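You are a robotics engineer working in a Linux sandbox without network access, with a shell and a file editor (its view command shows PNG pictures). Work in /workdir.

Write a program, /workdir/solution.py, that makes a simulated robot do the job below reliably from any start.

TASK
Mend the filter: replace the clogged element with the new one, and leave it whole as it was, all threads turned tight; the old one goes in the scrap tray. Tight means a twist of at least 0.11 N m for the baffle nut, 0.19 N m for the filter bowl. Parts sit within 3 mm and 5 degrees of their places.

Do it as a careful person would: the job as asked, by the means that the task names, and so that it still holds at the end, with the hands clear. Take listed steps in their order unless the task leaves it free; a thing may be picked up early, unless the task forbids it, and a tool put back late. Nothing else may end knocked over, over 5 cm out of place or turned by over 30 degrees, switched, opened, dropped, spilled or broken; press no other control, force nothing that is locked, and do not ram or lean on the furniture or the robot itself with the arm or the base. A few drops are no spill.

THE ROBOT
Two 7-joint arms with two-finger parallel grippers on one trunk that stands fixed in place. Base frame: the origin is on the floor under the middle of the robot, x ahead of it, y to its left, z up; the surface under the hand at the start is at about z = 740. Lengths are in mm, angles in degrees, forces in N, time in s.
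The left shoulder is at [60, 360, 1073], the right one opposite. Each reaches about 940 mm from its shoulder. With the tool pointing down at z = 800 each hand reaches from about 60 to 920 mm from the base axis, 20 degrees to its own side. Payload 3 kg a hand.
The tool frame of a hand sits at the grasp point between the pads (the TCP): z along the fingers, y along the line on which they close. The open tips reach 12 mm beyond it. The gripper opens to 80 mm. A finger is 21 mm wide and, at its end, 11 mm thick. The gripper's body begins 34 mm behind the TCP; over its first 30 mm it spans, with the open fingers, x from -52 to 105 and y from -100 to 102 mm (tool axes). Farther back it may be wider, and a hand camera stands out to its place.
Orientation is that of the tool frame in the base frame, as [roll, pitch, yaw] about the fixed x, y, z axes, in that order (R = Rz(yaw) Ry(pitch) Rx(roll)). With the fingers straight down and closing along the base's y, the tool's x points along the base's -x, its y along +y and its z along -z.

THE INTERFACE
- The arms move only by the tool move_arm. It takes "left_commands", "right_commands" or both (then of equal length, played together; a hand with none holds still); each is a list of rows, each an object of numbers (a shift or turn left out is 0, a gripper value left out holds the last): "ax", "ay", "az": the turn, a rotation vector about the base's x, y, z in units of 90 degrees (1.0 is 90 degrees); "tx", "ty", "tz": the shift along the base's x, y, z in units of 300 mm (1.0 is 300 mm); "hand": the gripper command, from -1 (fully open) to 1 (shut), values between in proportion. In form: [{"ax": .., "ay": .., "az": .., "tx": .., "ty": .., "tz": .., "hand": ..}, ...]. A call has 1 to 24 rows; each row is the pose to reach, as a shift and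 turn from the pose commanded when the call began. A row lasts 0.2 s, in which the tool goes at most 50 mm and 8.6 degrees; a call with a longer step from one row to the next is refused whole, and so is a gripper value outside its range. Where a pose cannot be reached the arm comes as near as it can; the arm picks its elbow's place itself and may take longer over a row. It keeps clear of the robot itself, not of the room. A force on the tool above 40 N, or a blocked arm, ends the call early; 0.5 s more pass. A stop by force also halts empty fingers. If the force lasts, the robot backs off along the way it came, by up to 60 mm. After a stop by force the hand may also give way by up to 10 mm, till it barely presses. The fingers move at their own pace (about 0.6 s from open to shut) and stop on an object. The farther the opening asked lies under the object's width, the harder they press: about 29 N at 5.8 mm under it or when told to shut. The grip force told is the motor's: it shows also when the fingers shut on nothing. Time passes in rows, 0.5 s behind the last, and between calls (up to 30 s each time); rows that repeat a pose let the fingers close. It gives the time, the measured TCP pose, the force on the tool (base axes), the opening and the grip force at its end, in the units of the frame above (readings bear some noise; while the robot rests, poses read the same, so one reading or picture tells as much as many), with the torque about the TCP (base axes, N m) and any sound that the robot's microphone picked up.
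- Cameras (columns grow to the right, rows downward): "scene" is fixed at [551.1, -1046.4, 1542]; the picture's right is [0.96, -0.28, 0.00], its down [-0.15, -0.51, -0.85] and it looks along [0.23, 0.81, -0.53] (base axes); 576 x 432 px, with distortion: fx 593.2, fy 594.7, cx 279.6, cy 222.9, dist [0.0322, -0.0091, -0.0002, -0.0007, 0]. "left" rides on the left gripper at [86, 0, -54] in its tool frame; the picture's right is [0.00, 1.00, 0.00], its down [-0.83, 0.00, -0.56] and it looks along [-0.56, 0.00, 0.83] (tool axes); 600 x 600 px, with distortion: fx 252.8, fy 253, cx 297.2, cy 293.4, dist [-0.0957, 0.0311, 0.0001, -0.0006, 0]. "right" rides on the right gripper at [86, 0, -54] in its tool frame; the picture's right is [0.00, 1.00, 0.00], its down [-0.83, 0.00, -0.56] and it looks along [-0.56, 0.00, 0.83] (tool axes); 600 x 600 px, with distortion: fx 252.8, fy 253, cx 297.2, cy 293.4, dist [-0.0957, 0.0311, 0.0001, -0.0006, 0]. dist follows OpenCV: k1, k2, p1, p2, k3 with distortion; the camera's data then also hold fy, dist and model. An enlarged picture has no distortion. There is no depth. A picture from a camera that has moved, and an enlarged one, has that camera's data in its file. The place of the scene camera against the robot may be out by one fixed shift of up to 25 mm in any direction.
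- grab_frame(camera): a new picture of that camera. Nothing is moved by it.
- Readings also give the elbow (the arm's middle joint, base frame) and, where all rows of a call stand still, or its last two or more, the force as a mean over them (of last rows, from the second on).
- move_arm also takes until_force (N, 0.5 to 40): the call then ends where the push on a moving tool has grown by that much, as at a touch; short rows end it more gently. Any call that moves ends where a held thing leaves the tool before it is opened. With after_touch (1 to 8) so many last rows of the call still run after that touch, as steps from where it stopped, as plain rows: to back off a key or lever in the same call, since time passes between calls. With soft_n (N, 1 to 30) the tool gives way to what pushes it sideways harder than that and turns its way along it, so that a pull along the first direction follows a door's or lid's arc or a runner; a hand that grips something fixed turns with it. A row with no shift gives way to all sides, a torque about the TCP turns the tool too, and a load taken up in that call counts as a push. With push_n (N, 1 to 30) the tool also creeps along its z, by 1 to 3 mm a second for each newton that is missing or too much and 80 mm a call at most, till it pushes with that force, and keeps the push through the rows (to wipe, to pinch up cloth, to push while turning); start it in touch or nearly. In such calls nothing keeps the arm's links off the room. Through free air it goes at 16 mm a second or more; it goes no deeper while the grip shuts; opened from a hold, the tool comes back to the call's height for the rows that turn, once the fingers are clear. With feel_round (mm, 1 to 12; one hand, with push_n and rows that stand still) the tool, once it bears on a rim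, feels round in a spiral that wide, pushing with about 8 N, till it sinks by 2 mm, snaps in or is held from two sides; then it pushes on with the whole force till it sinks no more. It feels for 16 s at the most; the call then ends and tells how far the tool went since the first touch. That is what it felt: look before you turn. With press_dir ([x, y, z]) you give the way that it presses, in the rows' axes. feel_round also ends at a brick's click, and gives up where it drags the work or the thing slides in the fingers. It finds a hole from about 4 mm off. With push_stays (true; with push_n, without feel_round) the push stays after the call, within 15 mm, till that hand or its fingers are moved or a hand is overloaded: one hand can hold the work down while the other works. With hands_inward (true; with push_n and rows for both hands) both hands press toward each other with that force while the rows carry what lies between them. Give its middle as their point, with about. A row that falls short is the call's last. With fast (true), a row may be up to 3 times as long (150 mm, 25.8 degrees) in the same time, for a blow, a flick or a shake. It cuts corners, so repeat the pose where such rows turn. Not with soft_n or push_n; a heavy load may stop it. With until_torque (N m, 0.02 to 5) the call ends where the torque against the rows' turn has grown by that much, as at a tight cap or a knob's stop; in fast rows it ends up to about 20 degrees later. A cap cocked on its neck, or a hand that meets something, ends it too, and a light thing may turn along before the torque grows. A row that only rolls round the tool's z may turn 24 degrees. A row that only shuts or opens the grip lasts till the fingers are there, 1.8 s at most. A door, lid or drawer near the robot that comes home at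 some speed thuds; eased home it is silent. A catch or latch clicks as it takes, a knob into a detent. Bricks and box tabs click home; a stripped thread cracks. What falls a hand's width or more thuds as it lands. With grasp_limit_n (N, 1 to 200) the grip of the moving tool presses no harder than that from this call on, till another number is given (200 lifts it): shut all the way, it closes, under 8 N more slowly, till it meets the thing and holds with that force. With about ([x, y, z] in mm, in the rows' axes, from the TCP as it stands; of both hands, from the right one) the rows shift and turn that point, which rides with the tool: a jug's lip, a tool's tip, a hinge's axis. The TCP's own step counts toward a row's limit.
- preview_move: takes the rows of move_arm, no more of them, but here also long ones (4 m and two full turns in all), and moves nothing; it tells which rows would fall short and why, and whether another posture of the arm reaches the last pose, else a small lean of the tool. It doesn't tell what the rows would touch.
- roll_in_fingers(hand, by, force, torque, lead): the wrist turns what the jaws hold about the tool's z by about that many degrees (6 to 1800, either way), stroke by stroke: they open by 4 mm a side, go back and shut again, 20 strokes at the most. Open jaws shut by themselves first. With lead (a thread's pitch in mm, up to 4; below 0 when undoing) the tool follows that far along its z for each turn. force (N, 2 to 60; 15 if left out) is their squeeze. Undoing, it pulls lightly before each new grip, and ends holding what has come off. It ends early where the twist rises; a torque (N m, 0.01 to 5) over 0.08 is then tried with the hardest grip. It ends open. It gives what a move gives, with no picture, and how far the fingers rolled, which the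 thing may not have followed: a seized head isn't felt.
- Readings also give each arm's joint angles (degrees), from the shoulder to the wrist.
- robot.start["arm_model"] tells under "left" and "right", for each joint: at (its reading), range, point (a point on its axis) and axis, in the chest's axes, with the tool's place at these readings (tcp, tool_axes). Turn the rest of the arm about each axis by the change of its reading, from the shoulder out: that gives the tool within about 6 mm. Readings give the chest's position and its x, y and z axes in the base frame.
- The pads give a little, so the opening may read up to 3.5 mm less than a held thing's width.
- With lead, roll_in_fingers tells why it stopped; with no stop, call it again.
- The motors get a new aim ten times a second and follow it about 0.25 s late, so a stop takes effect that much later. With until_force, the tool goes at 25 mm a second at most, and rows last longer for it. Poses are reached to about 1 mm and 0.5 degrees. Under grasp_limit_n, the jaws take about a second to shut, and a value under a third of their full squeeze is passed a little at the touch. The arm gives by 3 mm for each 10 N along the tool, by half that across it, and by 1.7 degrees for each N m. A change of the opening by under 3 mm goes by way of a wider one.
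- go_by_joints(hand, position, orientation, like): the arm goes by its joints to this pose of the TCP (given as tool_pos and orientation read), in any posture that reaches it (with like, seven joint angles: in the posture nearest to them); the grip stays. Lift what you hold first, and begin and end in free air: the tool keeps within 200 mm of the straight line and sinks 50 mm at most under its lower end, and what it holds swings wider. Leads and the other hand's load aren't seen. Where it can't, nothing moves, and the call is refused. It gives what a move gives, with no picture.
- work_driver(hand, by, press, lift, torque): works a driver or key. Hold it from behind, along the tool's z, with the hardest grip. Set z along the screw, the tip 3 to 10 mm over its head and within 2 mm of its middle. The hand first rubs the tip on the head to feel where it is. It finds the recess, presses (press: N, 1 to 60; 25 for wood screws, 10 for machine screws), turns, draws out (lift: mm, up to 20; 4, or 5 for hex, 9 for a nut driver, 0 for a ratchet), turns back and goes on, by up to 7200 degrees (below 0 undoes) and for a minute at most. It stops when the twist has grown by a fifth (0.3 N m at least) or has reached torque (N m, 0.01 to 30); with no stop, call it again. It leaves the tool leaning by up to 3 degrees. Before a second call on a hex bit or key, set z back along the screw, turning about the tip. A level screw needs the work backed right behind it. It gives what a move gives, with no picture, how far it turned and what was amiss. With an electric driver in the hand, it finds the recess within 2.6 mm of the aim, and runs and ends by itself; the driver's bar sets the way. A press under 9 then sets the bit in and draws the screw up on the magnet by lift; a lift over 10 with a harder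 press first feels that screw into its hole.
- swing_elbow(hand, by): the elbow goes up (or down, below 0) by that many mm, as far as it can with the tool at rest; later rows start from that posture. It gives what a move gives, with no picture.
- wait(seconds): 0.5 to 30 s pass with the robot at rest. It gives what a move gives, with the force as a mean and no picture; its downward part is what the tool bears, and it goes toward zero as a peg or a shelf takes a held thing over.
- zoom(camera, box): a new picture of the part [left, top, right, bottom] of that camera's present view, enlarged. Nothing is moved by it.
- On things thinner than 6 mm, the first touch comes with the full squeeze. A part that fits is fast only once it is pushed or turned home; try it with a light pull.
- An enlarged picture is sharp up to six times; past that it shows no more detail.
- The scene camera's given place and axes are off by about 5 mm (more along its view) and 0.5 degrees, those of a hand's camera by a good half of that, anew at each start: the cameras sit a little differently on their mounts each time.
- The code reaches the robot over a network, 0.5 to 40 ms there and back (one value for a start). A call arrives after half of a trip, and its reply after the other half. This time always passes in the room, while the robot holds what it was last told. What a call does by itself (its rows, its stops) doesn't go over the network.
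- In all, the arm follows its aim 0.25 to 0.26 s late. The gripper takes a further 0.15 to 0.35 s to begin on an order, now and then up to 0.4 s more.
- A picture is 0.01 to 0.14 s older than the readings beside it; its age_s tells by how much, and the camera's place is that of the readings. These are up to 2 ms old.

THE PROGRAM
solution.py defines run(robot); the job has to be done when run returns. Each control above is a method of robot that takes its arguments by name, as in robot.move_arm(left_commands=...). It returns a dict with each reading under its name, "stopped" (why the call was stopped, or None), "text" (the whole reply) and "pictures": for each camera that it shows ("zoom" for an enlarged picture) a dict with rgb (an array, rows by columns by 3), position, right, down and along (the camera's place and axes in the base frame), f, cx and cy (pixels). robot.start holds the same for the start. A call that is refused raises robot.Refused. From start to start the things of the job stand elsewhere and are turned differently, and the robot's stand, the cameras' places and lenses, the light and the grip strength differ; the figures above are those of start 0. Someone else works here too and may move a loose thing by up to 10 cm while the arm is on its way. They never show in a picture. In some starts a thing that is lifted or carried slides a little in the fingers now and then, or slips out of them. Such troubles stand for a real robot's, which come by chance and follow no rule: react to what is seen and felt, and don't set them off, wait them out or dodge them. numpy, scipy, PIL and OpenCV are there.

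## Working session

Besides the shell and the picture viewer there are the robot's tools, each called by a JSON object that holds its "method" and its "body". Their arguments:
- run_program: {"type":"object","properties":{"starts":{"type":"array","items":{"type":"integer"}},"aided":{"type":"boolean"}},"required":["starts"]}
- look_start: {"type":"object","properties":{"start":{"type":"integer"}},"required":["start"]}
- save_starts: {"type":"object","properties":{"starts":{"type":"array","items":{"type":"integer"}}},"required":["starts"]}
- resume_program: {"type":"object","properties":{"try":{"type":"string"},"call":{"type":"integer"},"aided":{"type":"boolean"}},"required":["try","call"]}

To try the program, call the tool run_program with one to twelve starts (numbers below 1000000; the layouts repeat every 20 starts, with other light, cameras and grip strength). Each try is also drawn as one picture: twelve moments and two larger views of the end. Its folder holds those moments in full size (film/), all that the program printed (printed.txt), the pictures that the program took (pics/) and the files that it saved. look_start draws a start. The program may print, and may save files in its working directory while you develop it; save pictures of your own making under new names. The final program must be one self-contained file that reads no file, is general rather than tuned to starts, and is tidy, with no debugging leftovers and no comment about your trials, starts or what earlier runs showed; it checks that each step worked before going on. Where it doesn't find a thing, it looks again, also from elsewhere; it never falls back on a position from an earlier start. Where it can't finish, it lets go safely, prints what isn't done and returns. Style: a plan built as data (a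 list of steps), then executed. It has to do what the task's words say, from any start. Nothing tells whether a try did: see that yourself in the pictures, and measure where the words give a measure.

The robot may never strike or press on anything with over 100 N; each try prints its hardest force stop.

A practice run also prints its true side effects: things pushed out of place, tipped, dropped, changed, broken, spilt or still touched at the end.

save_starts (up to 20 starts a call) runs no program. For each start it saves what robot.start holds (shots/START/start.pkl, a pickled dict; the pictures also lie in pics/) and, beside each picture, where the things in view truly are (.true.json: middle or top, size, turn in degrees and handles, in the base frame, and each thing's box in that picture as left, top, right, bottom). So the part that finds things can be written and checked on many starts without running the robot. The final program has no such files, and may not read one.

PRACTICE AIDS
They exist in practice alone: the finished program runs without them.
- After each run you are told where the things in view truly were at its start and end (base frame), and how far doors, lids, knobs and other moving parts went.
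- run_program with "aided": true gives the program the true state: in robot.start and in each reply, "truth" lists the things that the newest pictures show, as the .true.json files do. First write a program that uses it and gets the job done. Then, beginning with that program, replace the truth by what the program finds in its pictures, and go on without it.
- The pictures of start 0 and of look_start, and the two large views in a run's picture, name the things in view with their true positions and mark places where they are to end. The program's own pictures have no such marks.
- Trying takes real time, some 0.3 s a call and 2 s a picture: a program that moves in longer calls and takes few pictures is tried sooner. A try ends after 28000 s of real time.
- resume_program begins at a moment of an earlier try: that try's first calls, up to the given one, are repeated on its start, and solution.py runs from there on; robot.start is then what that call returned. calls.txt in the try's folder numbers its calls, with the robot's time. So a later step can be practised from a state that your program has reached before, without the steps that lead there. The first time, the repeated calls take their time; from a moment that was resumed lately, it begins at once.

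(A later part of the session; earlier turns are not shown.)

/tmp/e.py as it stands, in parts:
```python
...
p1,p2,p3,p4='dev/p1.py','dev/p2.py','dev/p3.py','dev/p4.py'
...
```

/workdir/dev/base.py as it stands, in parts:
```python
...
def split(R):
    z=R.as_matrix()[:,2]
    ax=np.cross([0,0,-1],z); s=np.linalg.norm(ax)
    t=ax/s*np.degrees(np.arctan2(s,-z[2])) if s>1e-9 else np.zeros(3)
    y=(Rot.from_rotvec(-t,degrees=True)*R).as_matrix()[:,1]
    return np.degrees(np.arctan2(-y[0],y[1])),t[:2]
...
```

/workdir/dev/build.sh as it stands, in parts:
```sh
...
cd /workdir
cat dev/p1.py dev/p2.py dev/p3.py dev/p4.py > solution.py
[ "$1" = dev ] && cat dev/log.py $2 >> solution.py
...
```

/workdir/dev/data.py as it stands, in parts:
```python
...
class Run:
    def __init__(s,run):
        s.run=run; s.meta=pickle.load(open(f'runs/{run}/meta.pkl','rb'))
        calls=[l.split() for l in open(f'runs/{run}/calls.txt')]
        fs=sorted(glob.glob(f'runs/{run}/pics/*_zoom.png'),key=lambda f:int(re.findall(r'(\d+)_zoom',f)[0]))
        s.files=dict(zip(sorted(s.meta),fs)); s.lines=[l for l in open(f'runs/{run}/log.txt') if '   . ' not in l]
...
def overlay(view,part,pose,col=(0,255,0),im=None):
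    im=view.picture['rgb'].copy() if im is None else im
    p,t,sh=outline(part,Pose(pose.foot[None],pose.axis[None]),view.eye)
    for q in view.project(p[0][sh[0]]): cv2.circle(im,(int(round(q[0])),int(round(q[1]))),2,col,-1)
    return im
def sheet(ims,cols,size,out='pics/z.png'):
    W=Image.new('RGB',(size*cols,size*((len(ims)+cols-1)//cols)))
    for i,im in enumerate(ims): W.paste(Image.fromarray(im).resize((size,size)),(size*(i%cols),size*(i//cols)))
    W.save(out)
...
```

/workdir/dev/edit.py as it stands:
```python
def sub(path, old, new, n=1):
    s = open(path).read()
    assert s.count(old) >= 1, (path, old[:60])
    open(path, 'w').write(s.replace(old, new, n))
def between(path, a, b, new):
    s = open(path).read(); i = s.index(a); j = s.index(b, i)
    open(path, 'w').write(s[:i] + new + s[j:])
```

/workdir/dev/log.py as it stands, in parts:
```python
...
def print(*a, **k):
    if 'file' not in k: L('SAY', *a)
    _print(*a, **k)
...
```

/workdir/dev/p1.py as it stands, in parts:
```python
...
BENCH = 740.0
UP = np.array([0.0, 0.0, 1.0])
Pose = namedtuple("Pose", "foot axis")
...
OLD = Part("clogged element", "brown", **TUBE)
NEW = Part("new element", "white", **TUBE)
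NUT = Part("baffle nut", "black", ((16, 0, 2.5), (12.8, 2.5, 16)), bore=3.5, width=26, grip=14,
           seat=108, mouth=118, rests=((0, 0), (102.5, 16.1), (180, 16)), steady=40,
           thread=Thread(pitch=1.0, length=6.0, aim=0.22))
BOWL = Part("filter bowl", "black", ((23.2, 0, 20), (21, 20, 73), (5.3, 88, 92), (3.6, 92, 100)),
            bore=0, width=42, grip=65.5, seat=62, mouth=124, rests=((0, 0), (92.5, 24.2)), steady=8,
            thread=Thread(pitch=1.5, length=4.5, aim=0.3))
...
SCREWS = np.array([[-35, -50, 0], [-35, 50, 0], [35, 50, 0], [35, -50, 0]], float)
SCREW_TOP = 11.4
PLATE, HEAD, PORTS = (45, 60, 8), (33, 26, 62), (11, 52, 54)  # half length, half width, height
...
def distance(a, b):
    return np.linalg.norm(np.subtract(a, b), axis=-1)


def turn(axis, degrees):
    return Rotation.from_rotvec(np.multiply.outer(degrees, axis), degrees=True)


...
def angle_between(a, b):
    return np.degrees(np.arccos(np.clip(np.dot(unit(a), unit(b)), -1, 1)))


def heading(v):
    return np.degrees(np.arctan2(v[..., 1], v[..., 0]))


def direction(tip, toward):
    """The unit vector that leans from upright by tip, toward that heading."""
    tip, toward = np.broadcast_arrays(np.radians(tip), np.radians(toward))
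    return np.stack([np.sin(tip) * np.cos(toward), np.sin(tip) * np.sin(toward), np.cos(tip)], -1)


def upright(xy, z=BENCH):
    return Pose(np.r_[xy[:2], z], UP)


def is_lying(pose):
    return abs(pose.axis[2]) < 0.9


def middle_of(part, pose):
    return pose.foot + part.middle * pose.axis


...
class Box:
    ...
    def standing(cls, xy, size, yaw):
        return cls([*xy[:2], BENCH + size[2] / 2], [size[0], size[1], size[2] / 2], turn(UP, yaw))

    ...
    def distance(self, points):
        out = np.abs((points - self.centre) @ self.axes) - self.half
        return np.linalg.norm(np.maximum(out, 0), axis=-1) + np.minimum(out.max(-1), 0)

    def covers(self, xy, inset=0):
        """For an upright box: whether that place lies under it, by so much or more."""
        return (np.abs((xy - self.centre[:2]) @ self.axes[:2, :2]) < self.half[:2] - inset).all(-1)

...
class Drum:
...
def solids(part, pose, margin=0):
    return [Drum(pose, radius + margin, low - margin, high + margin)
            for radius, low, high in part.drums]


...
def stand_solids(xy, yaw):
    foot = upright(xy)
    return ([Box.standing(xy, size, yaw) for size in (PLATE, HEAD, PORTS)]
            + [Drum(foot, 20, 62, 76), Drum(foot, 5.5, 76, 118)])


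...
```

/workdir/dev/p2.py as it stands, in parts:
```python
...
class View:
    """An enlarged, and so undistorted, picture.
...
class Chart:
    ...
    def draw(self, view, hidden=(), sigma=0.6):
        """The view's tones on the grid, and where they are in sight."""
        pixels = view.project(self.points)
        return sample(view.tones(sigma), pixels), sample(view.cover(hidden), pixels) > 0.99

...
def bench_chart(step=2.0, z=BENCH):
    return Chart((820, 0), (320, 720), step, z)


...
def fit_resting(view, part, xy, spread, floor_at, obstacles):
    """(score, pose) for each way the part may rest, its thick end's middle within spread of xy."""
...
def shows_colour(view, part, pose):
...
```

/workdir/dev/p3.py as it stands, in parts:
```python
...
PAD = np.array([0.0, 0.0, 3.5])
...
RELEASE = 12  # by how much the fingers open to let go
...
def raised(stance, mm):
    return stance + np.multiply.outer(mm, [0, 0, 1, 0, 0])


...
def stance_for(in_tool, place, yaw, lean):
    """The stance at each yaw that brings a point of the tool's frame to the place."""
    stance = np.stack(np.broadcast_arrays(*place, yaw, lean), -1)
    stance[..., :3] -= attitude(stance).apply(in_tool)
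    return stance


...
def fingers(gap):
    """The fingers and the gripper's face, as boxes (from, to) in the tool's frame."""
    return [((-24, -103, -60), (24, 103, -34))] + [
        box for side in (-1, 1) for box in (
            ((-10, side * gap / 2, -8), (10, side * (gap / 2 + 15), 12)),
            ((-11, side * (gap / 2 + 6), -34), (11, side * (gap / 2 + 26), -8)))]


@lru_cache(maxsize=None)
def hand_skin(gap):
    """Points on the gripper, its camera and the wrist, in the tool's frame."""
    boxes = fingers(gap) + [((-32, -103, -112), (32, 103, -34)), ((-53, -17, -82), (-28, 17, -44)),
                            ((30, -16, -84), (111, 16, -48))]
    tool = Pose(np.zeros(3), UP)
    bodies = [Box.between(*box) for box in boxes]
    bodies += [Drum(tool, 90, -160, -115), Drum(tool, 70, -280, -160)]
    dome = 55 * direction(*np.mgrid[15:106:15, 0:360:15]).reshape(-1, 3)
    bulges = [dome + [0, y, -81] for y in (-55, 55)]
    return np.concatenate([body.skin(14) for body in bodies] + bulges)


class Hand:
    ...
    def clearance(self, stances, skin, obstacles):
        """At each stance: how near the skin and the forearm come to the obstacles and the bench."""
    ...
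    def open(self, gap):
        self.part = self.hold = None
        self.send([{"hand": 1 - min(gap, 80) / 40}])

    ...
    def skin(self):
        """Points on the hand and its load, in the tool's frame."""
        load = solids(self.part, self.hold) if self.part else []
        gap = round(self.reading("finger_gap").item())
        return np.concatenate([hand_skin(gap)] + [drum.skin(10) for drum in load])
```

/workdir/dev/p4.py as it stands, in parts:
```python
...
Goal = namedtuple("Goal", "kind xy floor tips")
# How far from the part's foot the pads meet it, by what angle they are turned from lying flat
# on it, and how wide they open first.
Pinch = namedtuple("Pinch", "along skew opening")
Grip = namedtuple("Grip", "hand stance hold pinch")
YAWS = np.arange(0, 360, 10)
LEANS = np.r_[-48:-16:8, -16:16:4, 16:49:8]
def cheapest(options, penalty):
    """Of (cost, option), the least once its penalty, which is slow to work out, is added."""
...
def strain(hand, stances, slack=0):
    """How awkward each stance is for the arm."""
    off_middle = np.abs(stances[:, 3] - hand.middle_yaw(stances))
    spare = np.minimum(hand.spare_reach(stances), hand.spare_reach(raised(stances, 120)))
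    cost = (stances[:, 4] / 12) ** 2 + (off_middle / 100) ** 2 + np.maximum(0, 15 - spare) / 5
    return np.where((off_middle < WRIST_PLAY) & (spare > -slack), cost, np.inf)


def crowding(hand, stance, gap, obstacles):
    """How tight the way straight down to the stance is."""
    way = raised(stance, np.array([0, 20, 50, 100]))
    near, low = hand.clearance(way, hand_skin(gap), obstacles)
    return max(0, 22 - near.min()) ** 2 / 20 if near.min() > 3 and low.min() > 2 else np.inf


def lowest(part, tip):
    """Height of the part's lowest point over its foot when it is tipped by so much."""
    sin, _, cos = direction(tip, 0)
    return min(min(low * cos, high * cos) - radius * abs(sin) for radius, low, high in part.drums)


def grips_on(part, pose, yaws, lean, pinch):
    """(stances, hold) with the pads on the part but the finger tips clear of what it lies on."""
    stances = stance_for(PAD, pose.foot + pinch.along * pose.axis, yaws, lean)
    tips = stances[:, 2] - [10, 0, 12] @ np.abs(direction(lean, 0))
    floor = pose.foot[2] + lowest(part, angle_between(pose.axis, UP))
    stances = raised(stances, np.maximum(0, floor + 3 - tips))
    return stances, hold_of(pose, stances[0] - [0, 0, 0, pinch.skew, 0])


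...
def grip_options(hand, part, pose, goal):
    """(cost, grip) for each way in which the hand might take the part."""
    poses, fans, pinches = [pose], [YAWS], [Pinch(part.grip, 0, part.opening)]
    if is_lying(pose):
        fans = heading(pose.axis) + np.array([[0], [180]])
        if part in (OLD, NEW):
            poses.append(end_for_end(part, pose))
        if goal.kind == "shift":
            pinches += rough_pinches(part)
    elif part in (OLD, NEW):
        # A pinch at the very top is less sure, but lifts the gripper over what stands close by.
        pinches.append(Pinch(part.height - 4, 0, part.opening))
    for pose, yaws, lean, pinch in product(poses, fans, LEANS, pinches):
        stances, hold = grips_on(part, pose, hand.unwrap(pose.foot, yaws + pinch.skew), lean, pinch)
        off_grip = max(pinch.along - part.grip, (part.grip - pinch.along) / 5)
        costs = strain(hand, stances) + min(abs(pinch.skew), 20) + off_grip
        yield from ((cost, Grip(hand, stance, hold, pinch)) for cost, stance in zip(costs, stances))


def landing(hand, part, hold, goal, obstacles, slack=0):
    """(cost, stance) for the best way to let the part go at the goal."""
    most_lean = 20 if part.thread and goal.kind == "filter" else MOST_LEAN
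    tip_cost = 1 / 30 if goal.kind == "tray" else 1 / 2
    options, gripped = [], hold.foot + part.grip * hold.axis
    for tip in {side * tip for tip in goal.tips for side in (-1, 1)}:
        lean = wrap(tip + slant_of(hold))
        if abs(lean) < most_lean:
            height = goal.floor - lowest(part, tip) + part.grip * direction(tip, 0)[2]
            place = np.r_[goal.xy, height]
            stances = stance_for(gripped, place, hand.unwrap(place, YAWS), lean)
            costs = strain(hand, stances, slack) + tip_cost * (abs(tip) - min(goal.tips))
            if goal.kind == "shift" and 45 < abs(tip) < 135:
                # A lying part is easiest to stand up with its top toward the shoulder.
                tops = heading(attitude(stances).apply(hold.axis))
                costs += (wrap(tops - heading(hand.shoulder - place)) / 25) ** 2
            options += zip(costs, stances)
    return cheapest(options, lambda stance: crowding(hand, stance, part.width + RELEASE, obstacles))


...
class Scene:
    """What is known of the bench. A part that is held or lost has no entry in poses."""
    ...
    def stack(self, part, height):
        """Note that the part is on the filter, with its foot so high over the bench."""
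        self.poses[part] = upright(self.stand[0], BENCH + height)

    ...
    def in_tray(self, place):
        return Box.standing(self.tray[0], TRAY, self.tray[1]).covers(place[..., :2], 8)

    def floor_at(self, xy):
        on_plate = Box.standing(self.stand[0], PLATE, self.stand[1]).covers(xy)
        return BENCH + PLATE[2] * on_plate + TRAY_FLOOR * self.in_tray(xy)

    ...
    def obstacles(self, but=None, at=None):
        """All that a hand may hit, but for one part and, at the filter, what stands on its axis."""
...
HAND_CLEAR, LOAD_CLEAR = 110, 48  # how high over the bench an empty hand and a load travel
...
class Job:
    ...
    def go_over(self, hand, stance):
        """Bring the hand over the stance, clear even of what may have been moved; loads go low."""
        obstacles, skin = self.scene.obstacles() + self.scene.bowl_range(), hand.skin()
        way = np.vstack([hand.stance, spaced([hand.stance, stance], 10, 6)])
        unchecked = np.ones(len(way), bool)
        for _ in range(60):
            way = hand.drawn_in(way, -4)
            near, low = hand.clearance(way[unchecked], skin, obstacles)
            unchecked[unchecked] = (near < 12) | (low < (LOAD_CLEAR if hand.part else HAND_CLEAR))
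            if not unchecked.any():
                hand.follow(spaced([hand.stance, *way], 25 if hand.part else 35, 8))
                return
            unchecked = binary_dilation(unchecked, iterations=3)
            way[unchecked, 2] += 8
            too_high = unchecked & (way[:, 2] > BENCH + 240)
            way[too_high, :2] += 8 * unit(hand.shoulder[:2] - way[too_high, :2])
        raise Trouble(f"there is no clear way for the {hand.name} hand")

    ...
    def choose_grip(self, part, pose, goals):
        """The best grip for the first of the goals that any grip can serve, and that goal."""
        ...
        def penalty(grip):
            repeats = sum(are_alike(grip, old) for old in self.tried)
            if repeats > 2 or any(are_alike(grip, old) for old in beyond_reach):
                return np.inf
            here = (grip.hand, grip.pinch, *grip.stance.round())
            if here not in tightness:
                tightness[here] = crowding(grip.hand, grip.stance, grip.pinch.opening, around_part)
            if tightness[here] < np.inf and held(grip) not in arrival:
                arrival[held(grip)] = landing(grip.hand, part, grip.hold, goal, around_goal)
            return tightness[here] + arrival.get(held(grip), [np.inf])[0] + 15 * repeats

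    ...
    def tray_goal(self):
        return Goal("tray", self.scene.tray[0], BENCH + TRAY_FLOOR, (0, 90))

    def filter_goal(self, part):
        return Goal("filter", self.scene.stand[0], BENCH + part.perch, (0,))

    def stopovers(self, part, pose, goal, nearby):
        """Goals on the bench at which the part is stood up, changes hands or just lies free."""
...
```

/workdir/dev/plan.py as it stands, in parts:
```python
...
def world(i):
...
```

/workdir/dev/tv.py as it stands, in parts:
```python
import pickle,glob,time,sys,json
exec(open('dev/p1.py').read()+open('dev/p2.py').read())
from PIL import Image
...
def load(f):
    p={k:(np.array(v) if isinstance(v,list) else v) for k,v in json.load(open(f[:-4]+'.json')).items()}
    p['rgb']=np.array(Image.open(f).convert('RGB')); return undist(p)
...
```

```bash
cd /workdir && awk '$3!="" {printf "%s:%s:%s ", $1,$2,substr($4,1,1)} NR%20==0{print ""}' runs/030_start1017/calls.txt | sed -n 10,16p; ls runs/030_start1017/pics/*.png | sed 's/.*pics.//; s/_zoom.png//' | sed -n 35,90p | tr '\n' ' '
```

```text
181:327.3:z 182:336.7:m 183:337.8:m 184:337.8:z 185:338.0:z 186:339.9:z 187:342.8:z 188:345.4:z 189:345.5:z 190:345.8:z 191:348.1:z 192:350.5:z 193:352.7:z 194:356.1:m 195:359.2:m 196:359.2:z 197:359.5:z 198:362.4:z 199:365.0:z 200:367.6:z 
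201:370.2:m 202:370.2:z 203:370.5:z 204:373.5:z 205:376.0:z 206:378.4:z 207:381.1:m 208:384.0:m 209:384.0:z 210:384.3:z 211:386.7:z 212:389.6:z 213:392.6:z 214:395.6:m 215:401.0:m 216:401.0:z 217:401.2:z 218:404.3:z 219:406.7:z 220:409.6:z 
221:415.0:m 222:415.0:z 223:415.2:z 224:417.4:z 225:419.6:z 226:422.4:z 227:424.1:m 228:425.7:m 229:425.7:z 230:426.0:z 231:428.3:z 232:431.2:z 233:434.0:z 234:445.3:m 235:446.4:m 236:446.4:z 237:446.7:z 238:449.1:z 239:451.8:z 240:454.1:z 
241:454.3:z 242:454.4:z 243:456.2:z 244:457.9:z 245:459.7:z 246:461.4:m 247:464.4:m 248:464.4:z 249:464.6:z 250:466.6:z 251:468.6:z 252:470.5:z 253:473.0:m 254:473.0:z 255:473.2:z 256:475.0:z 257:476.8:z 258:478.6:z 259:481.3:m 260:484.2:m 
261:484.2:z 262:484.5:z 263:486.3:z 264:488.1:z 265:490.1:z 266:493.3:m 267:498.6:m 268:498.6:z 269:498.8:z 270:502.0:z 271:504.0:z 272:505.9:z 273:511.2:m 274:511.2:z 275:511.4:z 276:513.1:z 277:515.0:z 278:516.8:z 279:518.6:m 280:521.0:m 
281:521.0:z 282:521.3:z 283:523.1:z 284:525.0:z 285:526.9:z 286:532.9:z 287:533.0:z 288:535.0:z 289:537.0:z 290:539.4:z 291:539.5:z 292:539.7:z 293:541.8:z 294:544.2:z 295:546.5:z 296:549.5:m 297:549.5:z 298:549.7:z 299:552.8:z 300:555.7:z 
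301:557.9:z 302:561.2:m 303:564.4:m 304:564.4:z 305:564.7:z 306:567.5:z 307:569.9:z 308:572.6:z 309:575.8:m 310:578.8:m 311:578.8:z 312:579.0:z 313:582.1:z 314:585.4:z 315:588.3:z 316:591.9:m 317:591.9:z 318:592.2:z 319:595.8:z 320:599.0:z 
210 211 212 213 215 218 219 220 221 223 224 225 226 227 228 231 232 233 235 236 238 239 240 241 242 246 247 248 249 250 253 254 255 257 258 260 261 262 263 264 268 269 270 271 272 275 276 277 279 280 281 282 283 284 285 288 
```

```bash
cd /workdir && cat > dev/zs.py <<'E'
import sys,glob,re
from PIL import Image, ImageDraw
run=sys.argv[1]; want=[int(x) for x in sys.argv[2:]]
calls=[l.split() for l in open(f'runs/{run}/calls.txt')]
z=[int(c[0]) for c in calls if c[-1]=='zoom']
fs=sorted(glob.glob(f'runs/{run}/pics/*_zoom.png'),key=lambda f:int(re.findall(r'(\d+)_zoom',f)[0]))
m=dict(zip(z,fs)); print(len(z),len(fs))
S=400; cols=4
W=Image.new('RGB',(S*cols,S*((len(want)+cols-1)//cols)))
for i,n in enumerate(want):
    im=Image.open(m[n]).convert('RGB').resize((S,S)); ImageDraw.Draw(im).text((4,4),str(n),fill=(255,255,0)); W.paste(im,(S*(i%cols),S*(i//cols)))
W.save('pics/z.png')
E
python3 dev/zs.py 030_start1027 146 147 182 184 193 232 234 242 && cp pics/z.png pics/z1.png && python3 dev/zs.py 030_start1017 184 185 186 189 190 196 197 198
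```

```text
123 123
473 473
```

View /workdir/pics/z1.png

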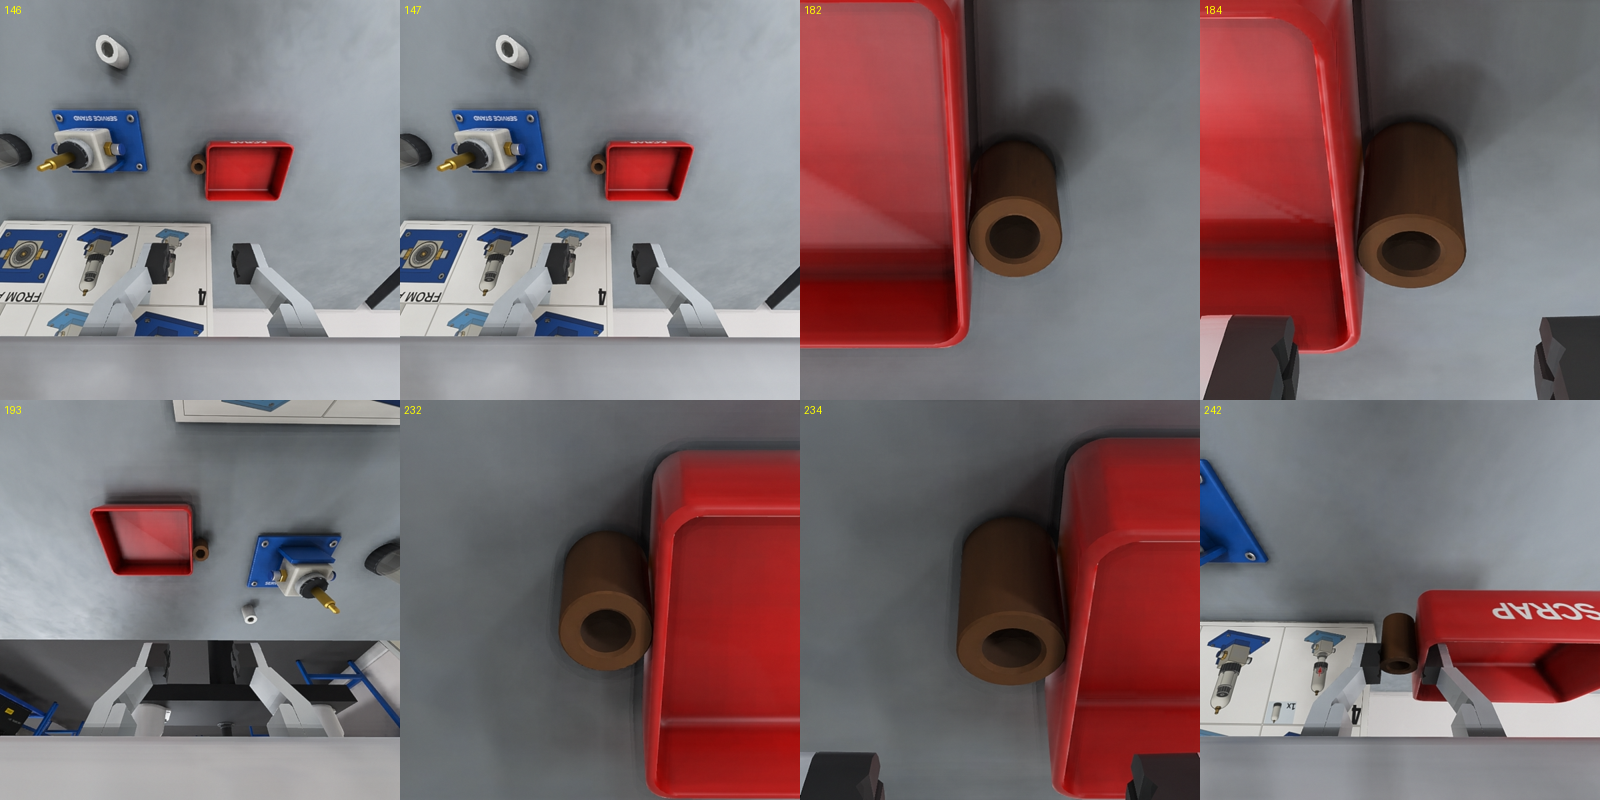

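View /workdir/pics/z.png

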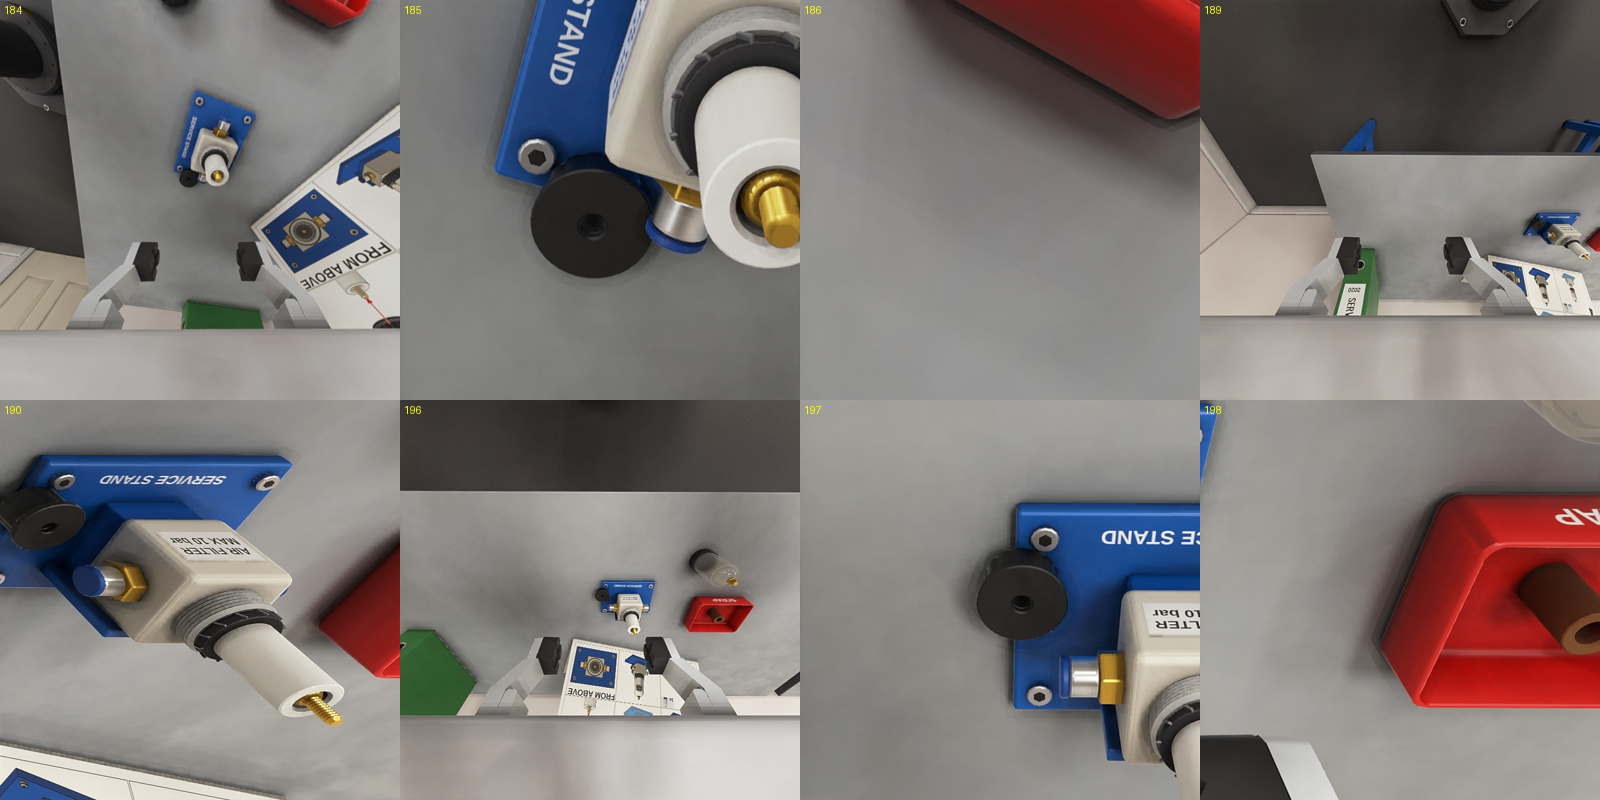

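```bash
cd /workdir && cat dev/cover.py; nproc; ls shots | head -30 | tr '\n' ' '
```

```text
exec(open('/workdir/dev/plan.py').read().split("if __name__")[0])
np.set_printoptions(precision=1)
import sys
def bestnear(j,part,pose,yaws,leans,along):
    ob=[b for b in j.scene.obstacles(part,pose.foot)]; top=-99
    for h in j.hands:
        for lean in sorted(leans,key=abs):
            st,hold=grips_on(part,pose,h.unwrap(pose.foot,yaws),lean,Pinch(along,0,part.opening))
            st=st[strain(h,st)<np.inf]
            if not len(st): continue
            sk=hand_skin(part.opening); near,low=h.clearance(st,sk,ob); ok=(low>2)&(near>top)
            st=st[ok]; near=near[ok]
            if not len(st): continue
            for mm in (20,50,100): near=np.minimum(near,h.clearance(raised(st,mm),sk,ob)[0])
            top=max(top,near.max())
            if top>8: return top
    return top
def one(i):
    j,c=world(i); s=j.scene; rng=np.random.default_rng(i); home=s.poses[NEW].foot[:2].copy(); out=[]
    s.poses.pop(BOWL); s.poses.pop(NUT); s.poses.pop(OLD)
    for k in range(25):
        xy=home+direction(90,rng.uniform(0,360))[:2]*rng.uniform(30,100)*(k>0)
        pose=upright(xy)
        if min(b.distance(pose.foot+[0,0,z]) for b in s.obstacles(NEW) for z in (4,28))<14: continue
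        s.poses[NEW]=pose
        a=bestnear(j,NEW,pose,YAWS,LEANS,20.5)
        b=a if a>8 else bestnear(j,NEW,pose,YAWS,LEANS,28)
        d=b if b>8 else bestnear(j,NEW,pose,np.arange(0,360,5),np.arange(-48,49,4),28)
        out.append((i,k,*(xy-c),a,b,d))
    return out
if __name__=='__main__':
    from multiprocessing import Pool
    with Pool() as P: R=np.array(sum(P.map(one,range(20),1),[]))
    print(len(R),[(R[:,k]<=3).mean().round(3) for k in (4,5,6)]); print(R[R[:,1]==0][:,[0,2,3,4,5,6]][R[R[:,1]==0][:,4]<8]); print(R[R[:,5]<=3])
2
0 1 10 11 12 13 14 15 16 17 18 19 2 3 4 5 6 7 8 9 
```

```bash
cd /workdir && cat dev/plan.py; cat > /tmp/a.py <<'E'
exec(open('/workdir/dev/data.py').read())
def zooms(run):
    calls=[l.split() for l in open(f'runs/{run}/calls.txt')]
    z=[int(c[0]) for c in calls if c[-1]=='zoom']
    fs=sorted(glob.glob(f'runs/{run}/pics/*_zoom.png'),key=lambda f:int(re.findall(r'(\d+)_zoom',f)[0]))
    return dict(zip(z,fs))
def pic_of(f):
    j=json.load(open(f[:-4]+'.json'))
    pic={k:np.array(j[k]) for k in ('position','right','down','along')}; pic.update(f=j.get('f',j.get('fx')),cx=j['cx'],cy=j['cy'],rgb=np.array(Image.open(f).convert('RGB')))
    return pic
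Z=zooms('030_start1017')
v=View(pic_of(Z[196])); t,se=bench_chart().draw(v); grey=np.median(t[se],axis=0); print(grey)
s=Scene(); s.stand=(np.array([765.,50]),0); s.tray=(np.array([805.,270]),0); s.stack(NEW,76)
ims=[]
for n in (185,190,197,203,210,217,223,230):
    v=View(pic_of(Z[n]),grey=grey)
    fits=sorted(fit_resting(v,NUT,np.array([748.,-8]),18,s.floor_at,s.obstacles(NUT)),key=lambda f:-f[0])
    print(n,[('%.2f'%sc,middle_of(NUT,p),round(angle_between(p.axis,UP)),shows_colour(v,NUT,p)) for sc,p in fits[:4]])
    ims.append(overlay(v,NUT,fits[0][1]))
sheet(ims,4,400)
E
python3 /tmp/a.py
```

```text
import pickle,json,time,glob
exec(''.join(open(f'dev/p{i}.py').read() for i in (1,2,3,4)))
np.set_printoptions(suppress=True,precision=0,linewidth=200)
class Rb: pass
def world(i):
    r=Rb(); r.preview_move=lambda **k:{}; r.start=pickle.load(open(f'shots/{i}/start.pkl','rb')); j=Job(r); T={}
    for f in glob.glob(f'shots/{i}/**/*.true.json',recursive=True):
        d=json.load(open(f)); d=d['things'] if isinstance(d,dict) else d
        for t in d: T[t['name']]=t
    c=np.array(T['filter bowl']['centre'][:2]); s=j.scene
    j.make_way=lambda h:None
    s.stand=(c,0); s.tray=(c+[40,220],0); s.corners=(np.array([564,c[1]-640]),np.array([1140,c[1]+640]))
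    ch=bench_chart(); D=[]
    for h in j.hands:
        p=r.start['pictures'][h.name]; K=np.array([[p['f'],0,p['cx']],[0,p['f'],p['cy']],[0,0,1]]); p=dict(p,rgb=cv2.undistort(p['rgb'],K,np.array(p['dist'])))
        t,se=ch.draw(View(p),h.blinkers()); D.append((t-np.median(t[se],0),se))
    s.furniture=find_board(ch,D)
    for p in (BOWL,NUT,OLD): s.poses[p]=Pose(np.r_[c,BENCH+p.seat],UP)
    s.poses[NEW]=Pose(np.r_[T['new element']['centre'][:2],BENCH],UP)
    j.worker=min(j.hands[::-1],key=lambda h:round(np.linalg.norm(h.shoulder[:2]-c)/30))
    return j,c
def show(j,p,g):
    (h,st,hold,sk),g=j.choose_grip(p,j.scene.poses[p],chain([g],j.stopovers(p,j.scene.poses[p],g,True))); ld=landing(h,p,hold,g,j.scene.obstacles(p,g.xy))
    return '%s %s->%s %s room %.0f'%(h.name[0],st[3:],g.kind,ld[1][3:],h.clearance(st[None],hand_skin(p.opening),j.scene.obstacles(p,j.scene.poses[p].foot))[0][0])
if __name__=='__main__':
  for i in range(20):
    j,c=world(i); s=j.scene; t=time.time(); o=[]
    for p in (BOWL,NUT):
        xy=s.free_spot(p,[j.worker],c,90); s.poses[p]=Pose(np.r_[xy,BENCH],UP); o.append(xy)
    a=show(j,OLD,j.tray_goal()); s.poses.pop(OLD)
    print(i,c[1],j.worker.name[0],*o,'old',a,'new',s.poses[NEW].foot[:2],show(j,NEW,j.filter_goal(NEW)),round(time.time()-t,1))
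[5. 5. 5.]
185 [('0.59', array([747.7, -13.2, 748. ]), 180, np.True_), ('0.54', array([746.8,  -8.7, 756. ]), 180, np.True_), ('0.54', array([747. ,  -8.9, 756. ]), 180, np.True_), ('0.40', array([749.5, -15.3, 748. ]), 0, np.True_)]
190 [('0.54', array([723.4,   7.8, 756. ]), 0, np.False_), ('0.54', array([723.4,   7.7, 756. ]), 0, np.False_), ('0.51', array([750.8,  -0.3, 762.4]), 102, np.True_), ('0.49', array([751. ,  -0.4, 762.4]), 102, np.True_)]
197 [('0.50', array([743.6,  -5.6, 756. ]), 180, np.True_), ('0.50', array([743.8,  -4.9, 756. ]), 180, np.True_), ('0.48', array([749.7,  -4.5, 762.4]), 102, np.True_), ('0.46', array([749.5,  -6.7, 762.4]), 102, np.True_)]
203 [('0.46', array([743.5, -10. , 756. ]), 180, np.True_), ('0.44', array([744.4,  -6. , 762.4]), 102, np.True_), ('0.41', array([740.8,  -9.8, 756. ]), 0, np.True_), ('0.39', array([748.1,  -7. , 762.4]), 102, np.True_)]
210 [('0.56', array([747.5,  -8. , 756. ]), 180, np.True_), ('0.54', array([748.1, -14.1, 748. ]), 180, np.True_), ('0.51', array([753.3,  10.8, 762.4]), 102, np.True_), ('0.47', array([748.7, -20.4, 754.4]), 102, np.True_)]
217 [('0.65', array([745.3, -11.3, 748. ]), 180, np.True_), ('0.64', array([745.8, -11.8, 748. ]), 180, np.True_), ('0.63', array([745.1, -11.8, 748. ]), 180, np.True_), ('0.44', array([754.1,  -2.4, 762.4]), 102, np.True_)]
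223 [('0.54', array([742.5,  -9.7, 756. ]), 180, np.True_), ('0.42', array([748. ,  -5.4, 762.4]), 102, np.True_), ('0.42', array([740.8, -10. , 756. ]), 0, np.True_), ('0.41', array([741.1, -10. , 756. ]), 0, np.True_)]
230 [('0.71', array([753.4, -17.4, 748. ]), 180, np.True_), ('0.68', array([747.4, -10. , 756. ]), 180, np.True_), ('0.44', array([755.7, -14.5, 748. ]), 0, np.True_), ('0.43', array([750.7, -17.9, 748. ]), 0, np.True_)]
```

View /workdir/pics/z.png

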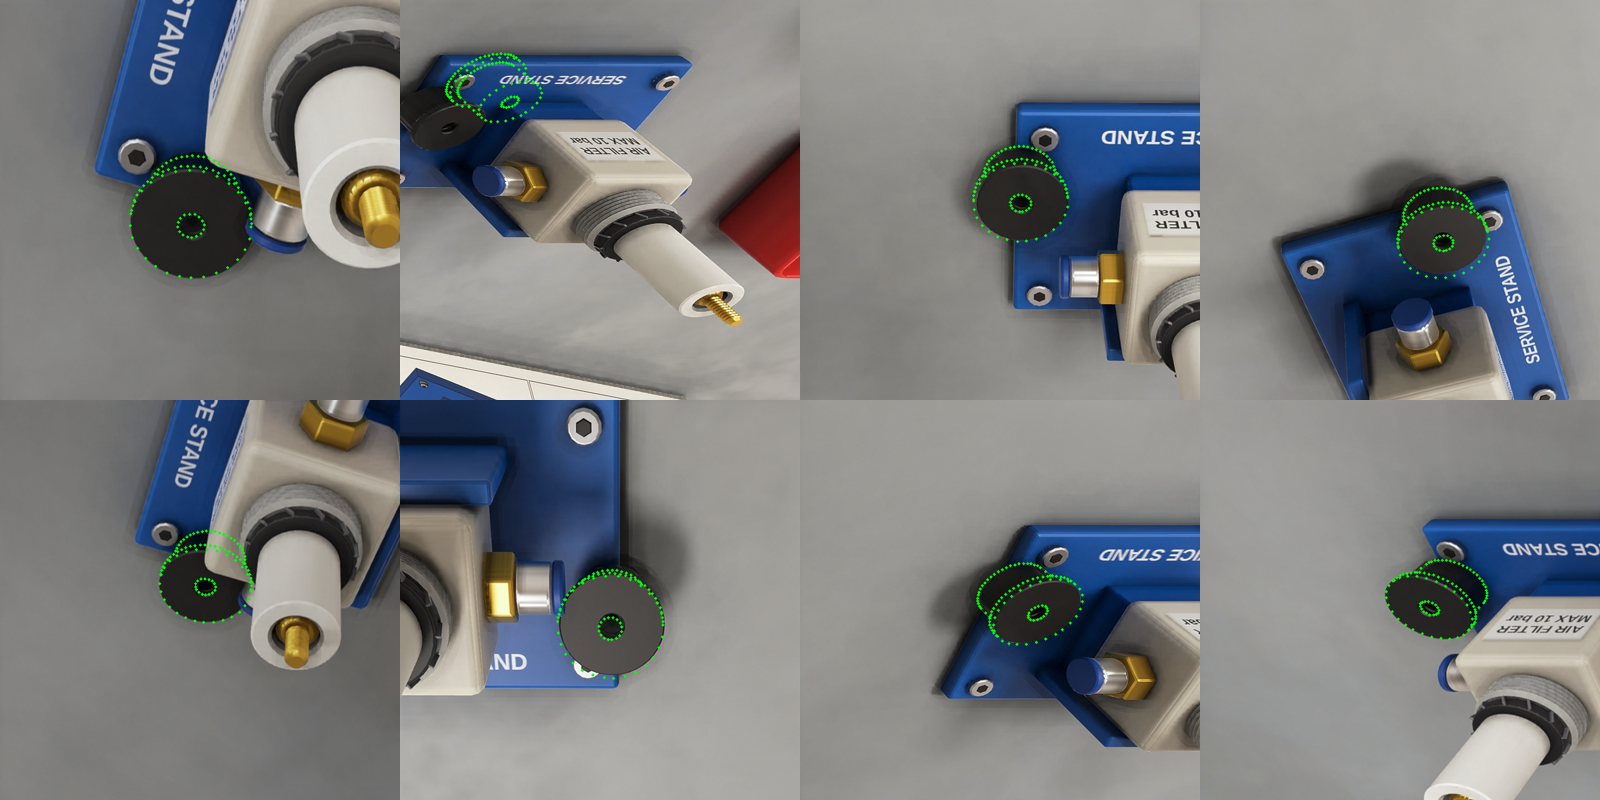

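```bash
cd /workdir && cat > dev/tight.py <<'E'
# share of tight resting places (by the stand or the tray) for which a grip exists
exec(open('/workdir/dev/plan.py').read().split("if __name__")[0])
import sys, copy
def gap_of(part,pose,obs):
    pts=np.concatenate([d.skin(4) for d in solids(part,pose)])
    return min(b.distance(pts).min() for b in obs)
def sample(j,c,part,rng):
    s=j.scene
    for _ in range(1000):
        tip,h=part.rests[rng.integers(len(part.rests))]
        where=rng.choice(['stand','tray'],p=[.6,.4] if part is not OLD else [.4,.6])
        ctr=c if where=='stand' else s.tray[0]
        xy=ctr+direction(90,rng.uniform(0,360))[:2]*np.sqrt(rng.uniform(0,1))*(125 if part is not BOWL else 150)
        ax=direction(tip,rng.uniform(0,360))
        on=Box.standing(c,PLATE,0).covers(xy)
        def P(xy): return Pose(np.r_[xy-part.middle*ax[:2],BENCH+8*on+4*s.in_tray(xy)+h+0.01],ax)
        obs=s.obstacles(part)
        g=gap_of(part,P(xy),obs[:] if not on else [b for b in obs if b.centre[2]>BENCH+7])
        if g<0 or g>20 and not on: continue
        if s.in_tray(xy) and part is OLD: continue
        return P(xy),where+('-on' if on else '-in' if s.in_tray(xy) else ''),tip,g
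def one(a):
    i,name,k=a; part={p.name:p for p in (BOWL,NUT,OLD,NEW)}[name]
    j,c=world(i); s=j.scene; rng=np.random.default_rng([i,k,len(name)])
    s.poses={}
    if part in (NUT,BOWL): s.stack(NEW,76)
    if part is BOWL: s.stack(NUT,108)
    pose,where,tip,g=sample(j,c,part,rng); s.poses[part]=pose
    goal=j.tray_goal() if part is OLD else j.filter_goal(part)
    t=time.process_time()
    grip,gl=j.choose_grip(part,pose,chain([goal],j.stopovers(part,pose,goal,True)))
    push=None
    if not grip and hasattr(j,'choose_push'): push=j.choose_push(part)
    return (i,name,k,where,tip,round(g),(middle_of(part,pose)[:2]-c).round(),round(heading(pose.axis)),grip and (gl.kind,tuple(grip.pinch),grip.stance[4]),push,round(time.process_time()-t,1))
if __name__=='__main__':
    from multiprocessing import Pool
    from collections import Counter
    N=int(sys.argv[1]); jobs=[(i,p.name,k) for p in (BOWL,NUT,OLD,NEW) for i in range(20) for k in range(N)]
    with Pool(2) as P: R=P.map(one,jobs,1)
    tot=Counter((r[1],r[3],r[4]) for r in R); bad=Counter((r[1],r[3],r[4]) for r in R if not r[8]); bad2=Counter((r[1],r[3],r[4]) for r in R if not r[8] and not r[9])
    for k in sorted(tot): print(k,tot[k],'no grip',bad[k],'nor push',bad2[k])
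    print(len(R),sum(bad.values()),sum(bad2.values()),'cpu mean %.1f max %.1f'%(np.mean([r[-1] for r in R]),max(r[-1] for r in R)))
    pickle.dump([r[:9]+(bool(r[9]),r[10]) for r in R],open('/tmp/tight.pkl','wb'))
E
python3 - <<'E'
exec(open('dev/edit.py').read())
# closing space
sub('dev/p3.py','''def hand_skin(gap):
    """Points on the gripper, its camera and the wrist, in the tool's frame."""
    boxes = fingers(gap) + [((-32, -103, -112), (32, 103, -34)), ((-53, -17, -82), (-28, 17, -44)),
                            ((30, -16, -84), (111, 16, -48))]
''','''def hand_skin(*gaps):
    """Points on the wrist, the camera and the gripper at these openings, in the tool's frame."""
    boxes = sorted({box for gap in gaps for box in fingers(gap)})
    boxes += [((-32, -103, -112), (32, 103, -34)), ((-53, -17, -82), (-28, 17, -44)),
              ((30, -16, -84), (111, 16, -48))]
''')
between('dev/p4.py','def crowding(','def lowest(','''def crowding(hand, stance, gaps, obstacles):
    """How tight the way straight down to the stance is, and the fingers' way between the gaps."""
    way = raised(stance, np.array([0, 20, 50, 100]))
    near, low = hand.clearance(way, hand_skin(*gaps), obstacles)
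    if near.min() < 2.5 or low.min() < 2:
        return np.inf
    return np.square(np.maximum(0, 22 - near.min(0))).mean() * len(obstacles) / 30


''')
E
sed -n '/def clearance/,/def drawn_in/p' dev/p3.py
```

```text
    def clearance(self, stances, skin, obstacles):
        """At each stance: how near the skin and the forearm come to the obstacles and the bench."""
        points = stances[:, None, :3] + skin @ attitude(stances).as_matrix().transpose(0, 2, 1)
        wrist = self.wrist(stances)[:, None]
        forearm = wrist + unit(self.shoulder - wrist) * [[0], [60], [120]]
        points = np.concatenate([points, forearm], 1)
        girth = np.r_[np.zeros(len(skin)), 3 * [FOREARM]]
        nearest = np.full(len(stances), np.inf)
        for body in obstacles:
            nearest = np.minimum(nearest, (body.distance(points) - girth).min(1))
        return nearest, (points[..., 2] - girth).min(1) - BENCH

    def drawn_in(self, stances, spare=3):
```

```bash
cd /workdir && python3 - <<'E'
exec(open('dev/edit.py').read())
sub('dev/p3.py','''        """At each stance: how near the skin and the forearm come to the obstacles and the bench."""''',
'''        """At each stance: how near the skin and the forearm come to each obstacle and the bench."""''')
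sub('dev/p3.py','''        nearest = np.full(len(stances), np.inf)
        for body in obstacles:
            nearest = np.minimum(nearest, (body.distance(points) - girth).min(1))
        return nearest, (points[..., 2] - girth).min(1) - BENCH
''','''        near = [(body.distance(points) - girth).min(1) for body in obstacles]
        return np.reshape(near, (-1, len(stances))), (points[..., 2] - girth).min(1) - BENCH
''')
between('dev/p4.py','def crowding(','def lowest(','''def crowding(hand, stance, gaps, obstacles):
    """How tight the way straight down to the stance is, and the fingers' way between the gaps."""
    skin, tightness = hand_skin(*gaps), 0
    for heights in ([0], [20, 50, 100]):
        near, low = hand.clearance(raised(stance, np.array(heights)), skin, obstacles)
        if np.any(near < 2.5) or np.any(low < 2):
            return np.inf
        tightness = np.maximum(tightness, 22 - near.min(1))
    return np.square(tightness).sum() / 30


''')
sub('dev/p4.py','''            unchecked[unchecked] = (near < 12) | (low < (LOAD_CLEAR if hand.part else HAND_CLEAR))
''','''            too_low = low < (LOAD_CLEAR if hand.part else HAND_CLEAR)
            unchecked[unchecked] = (near < 12).any(0) | too_low
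''')
sub('dev/p4.py','''    return cheapest(options, lambda stance: crowding(hand, stance, part.width + RELEASE, obstacles))
''','''    gaps = part.width, part.width + RELEASE
    return cheapest(options, lambda stance: crowding(hand, stance, gaps, obstacles))
''')
sub('dev/p4.py','''                tightness[here] = crowding(grip.hand, grip.stance, grip.pinch.opening, around_part)
''','''                gaps = part.width, grip.pinch.opening
                tightness[here] = crowding(grip.hand, grip.stance, gaps, around_part)
''')
sub('dev/p4.py','''# How far from the part's foot the pads meet it, by what angle they are turned from lying flat
# on it, and how wide they open first.
Pinch = namedtuple("Pinch", "along skew opening")
''','''# How far from the part's foot the pads meet it, by what angle they are turned from lying flat
# on it, how wide they open first, and how far from their middle they take it.
Pinch = namedtuple("Pinch", "along skew opening aside", defaults=[0])
''')
sub('dev/p4.py','''    stances = stance_for(PAD, pose.foot + pinch.along * pose.axis, yaws, lean)
''','''    place = pose.foot + pinch.along * pose.axis
    stances = stance_for(PAD + [pinch.aside, 0, 0], place, yaws, lean)
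''')
sub('dev/p4.py','''    for pose, yaws, lean, pinch in product(poses, fans, LEANS, pinches):
''','''    # Beside a wall the fingers find room only with the part near the edge of their pads.
    pinches += [pinch._replace(aside=aside) for pinch, aside in product(pinches, (-6, 6))
                if not is_lying(pose) or abs(pinch.skew) > 45]
    for pose, yaws, lean, pinch in product(poses, fans, LEANS, pinches):
''')
sub('dev/p4.py','''        costs = strain(hand, stances) + min(abs(pinch.skew), 20) + off_grip
''','''        costs = strain(hand, stances) + min(abs(pinch.skew), 20) + off_grip + 2 * abs(pinch.aside)
''')
sub('dev/p4.py','''        on_plate = Box.standing(self.stand[0], PLATE, self.stand[1]).covers(xy)
''','''        on_plate = Box.standing(self.stand[0], PLATE, self.stand[1]).covers(xy, -6)
''')
sub('dev/p1.py','''    foot = upright(xy)
    return ([Box.standing(xy, size, yaw) for size in (PLATE, HEAD, PORTS)]
            + [Drum(foot, 20, 62, 76), Drum(foot, 5.5, 76, 118)])
''','''    foot, screws = upright(xy), xy + turn(UP, yaw).apply(SCREWS)[:, :2]
    return ([Box.standing(xy, size, yaw) for size in (PLATE, HEAD, PORTS)]
            + [Drum(foot, 20, 62, 76), Drum(foot, 5.5, 76, 118)]
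            + [Drum(upright(screw), 5, PLATE[2], SCREW_TOP) for screw in screws])
''')
E
sed -i 's/h.clearance(st\[None\],hand_skin(p.opening),j.scene.obstacles(p,j.scene.poses\[p\].foot))\[0\]\[0\]/h.clearance(st[None],hand_skin(p.opening),j.scene.obstacles(p,j.scene.poses[p].foot))[0].min()/' dev/plan.py
export OMP_NUM_THREADS=1 OPENBLAS_NUM_THREADS=1; python3 dev/plan.py; time python3 dev/tight.py 1
```

```text
Still running in the background as job /tmp/bash_jobs.1000/0324415031fc (pid 8124).
```

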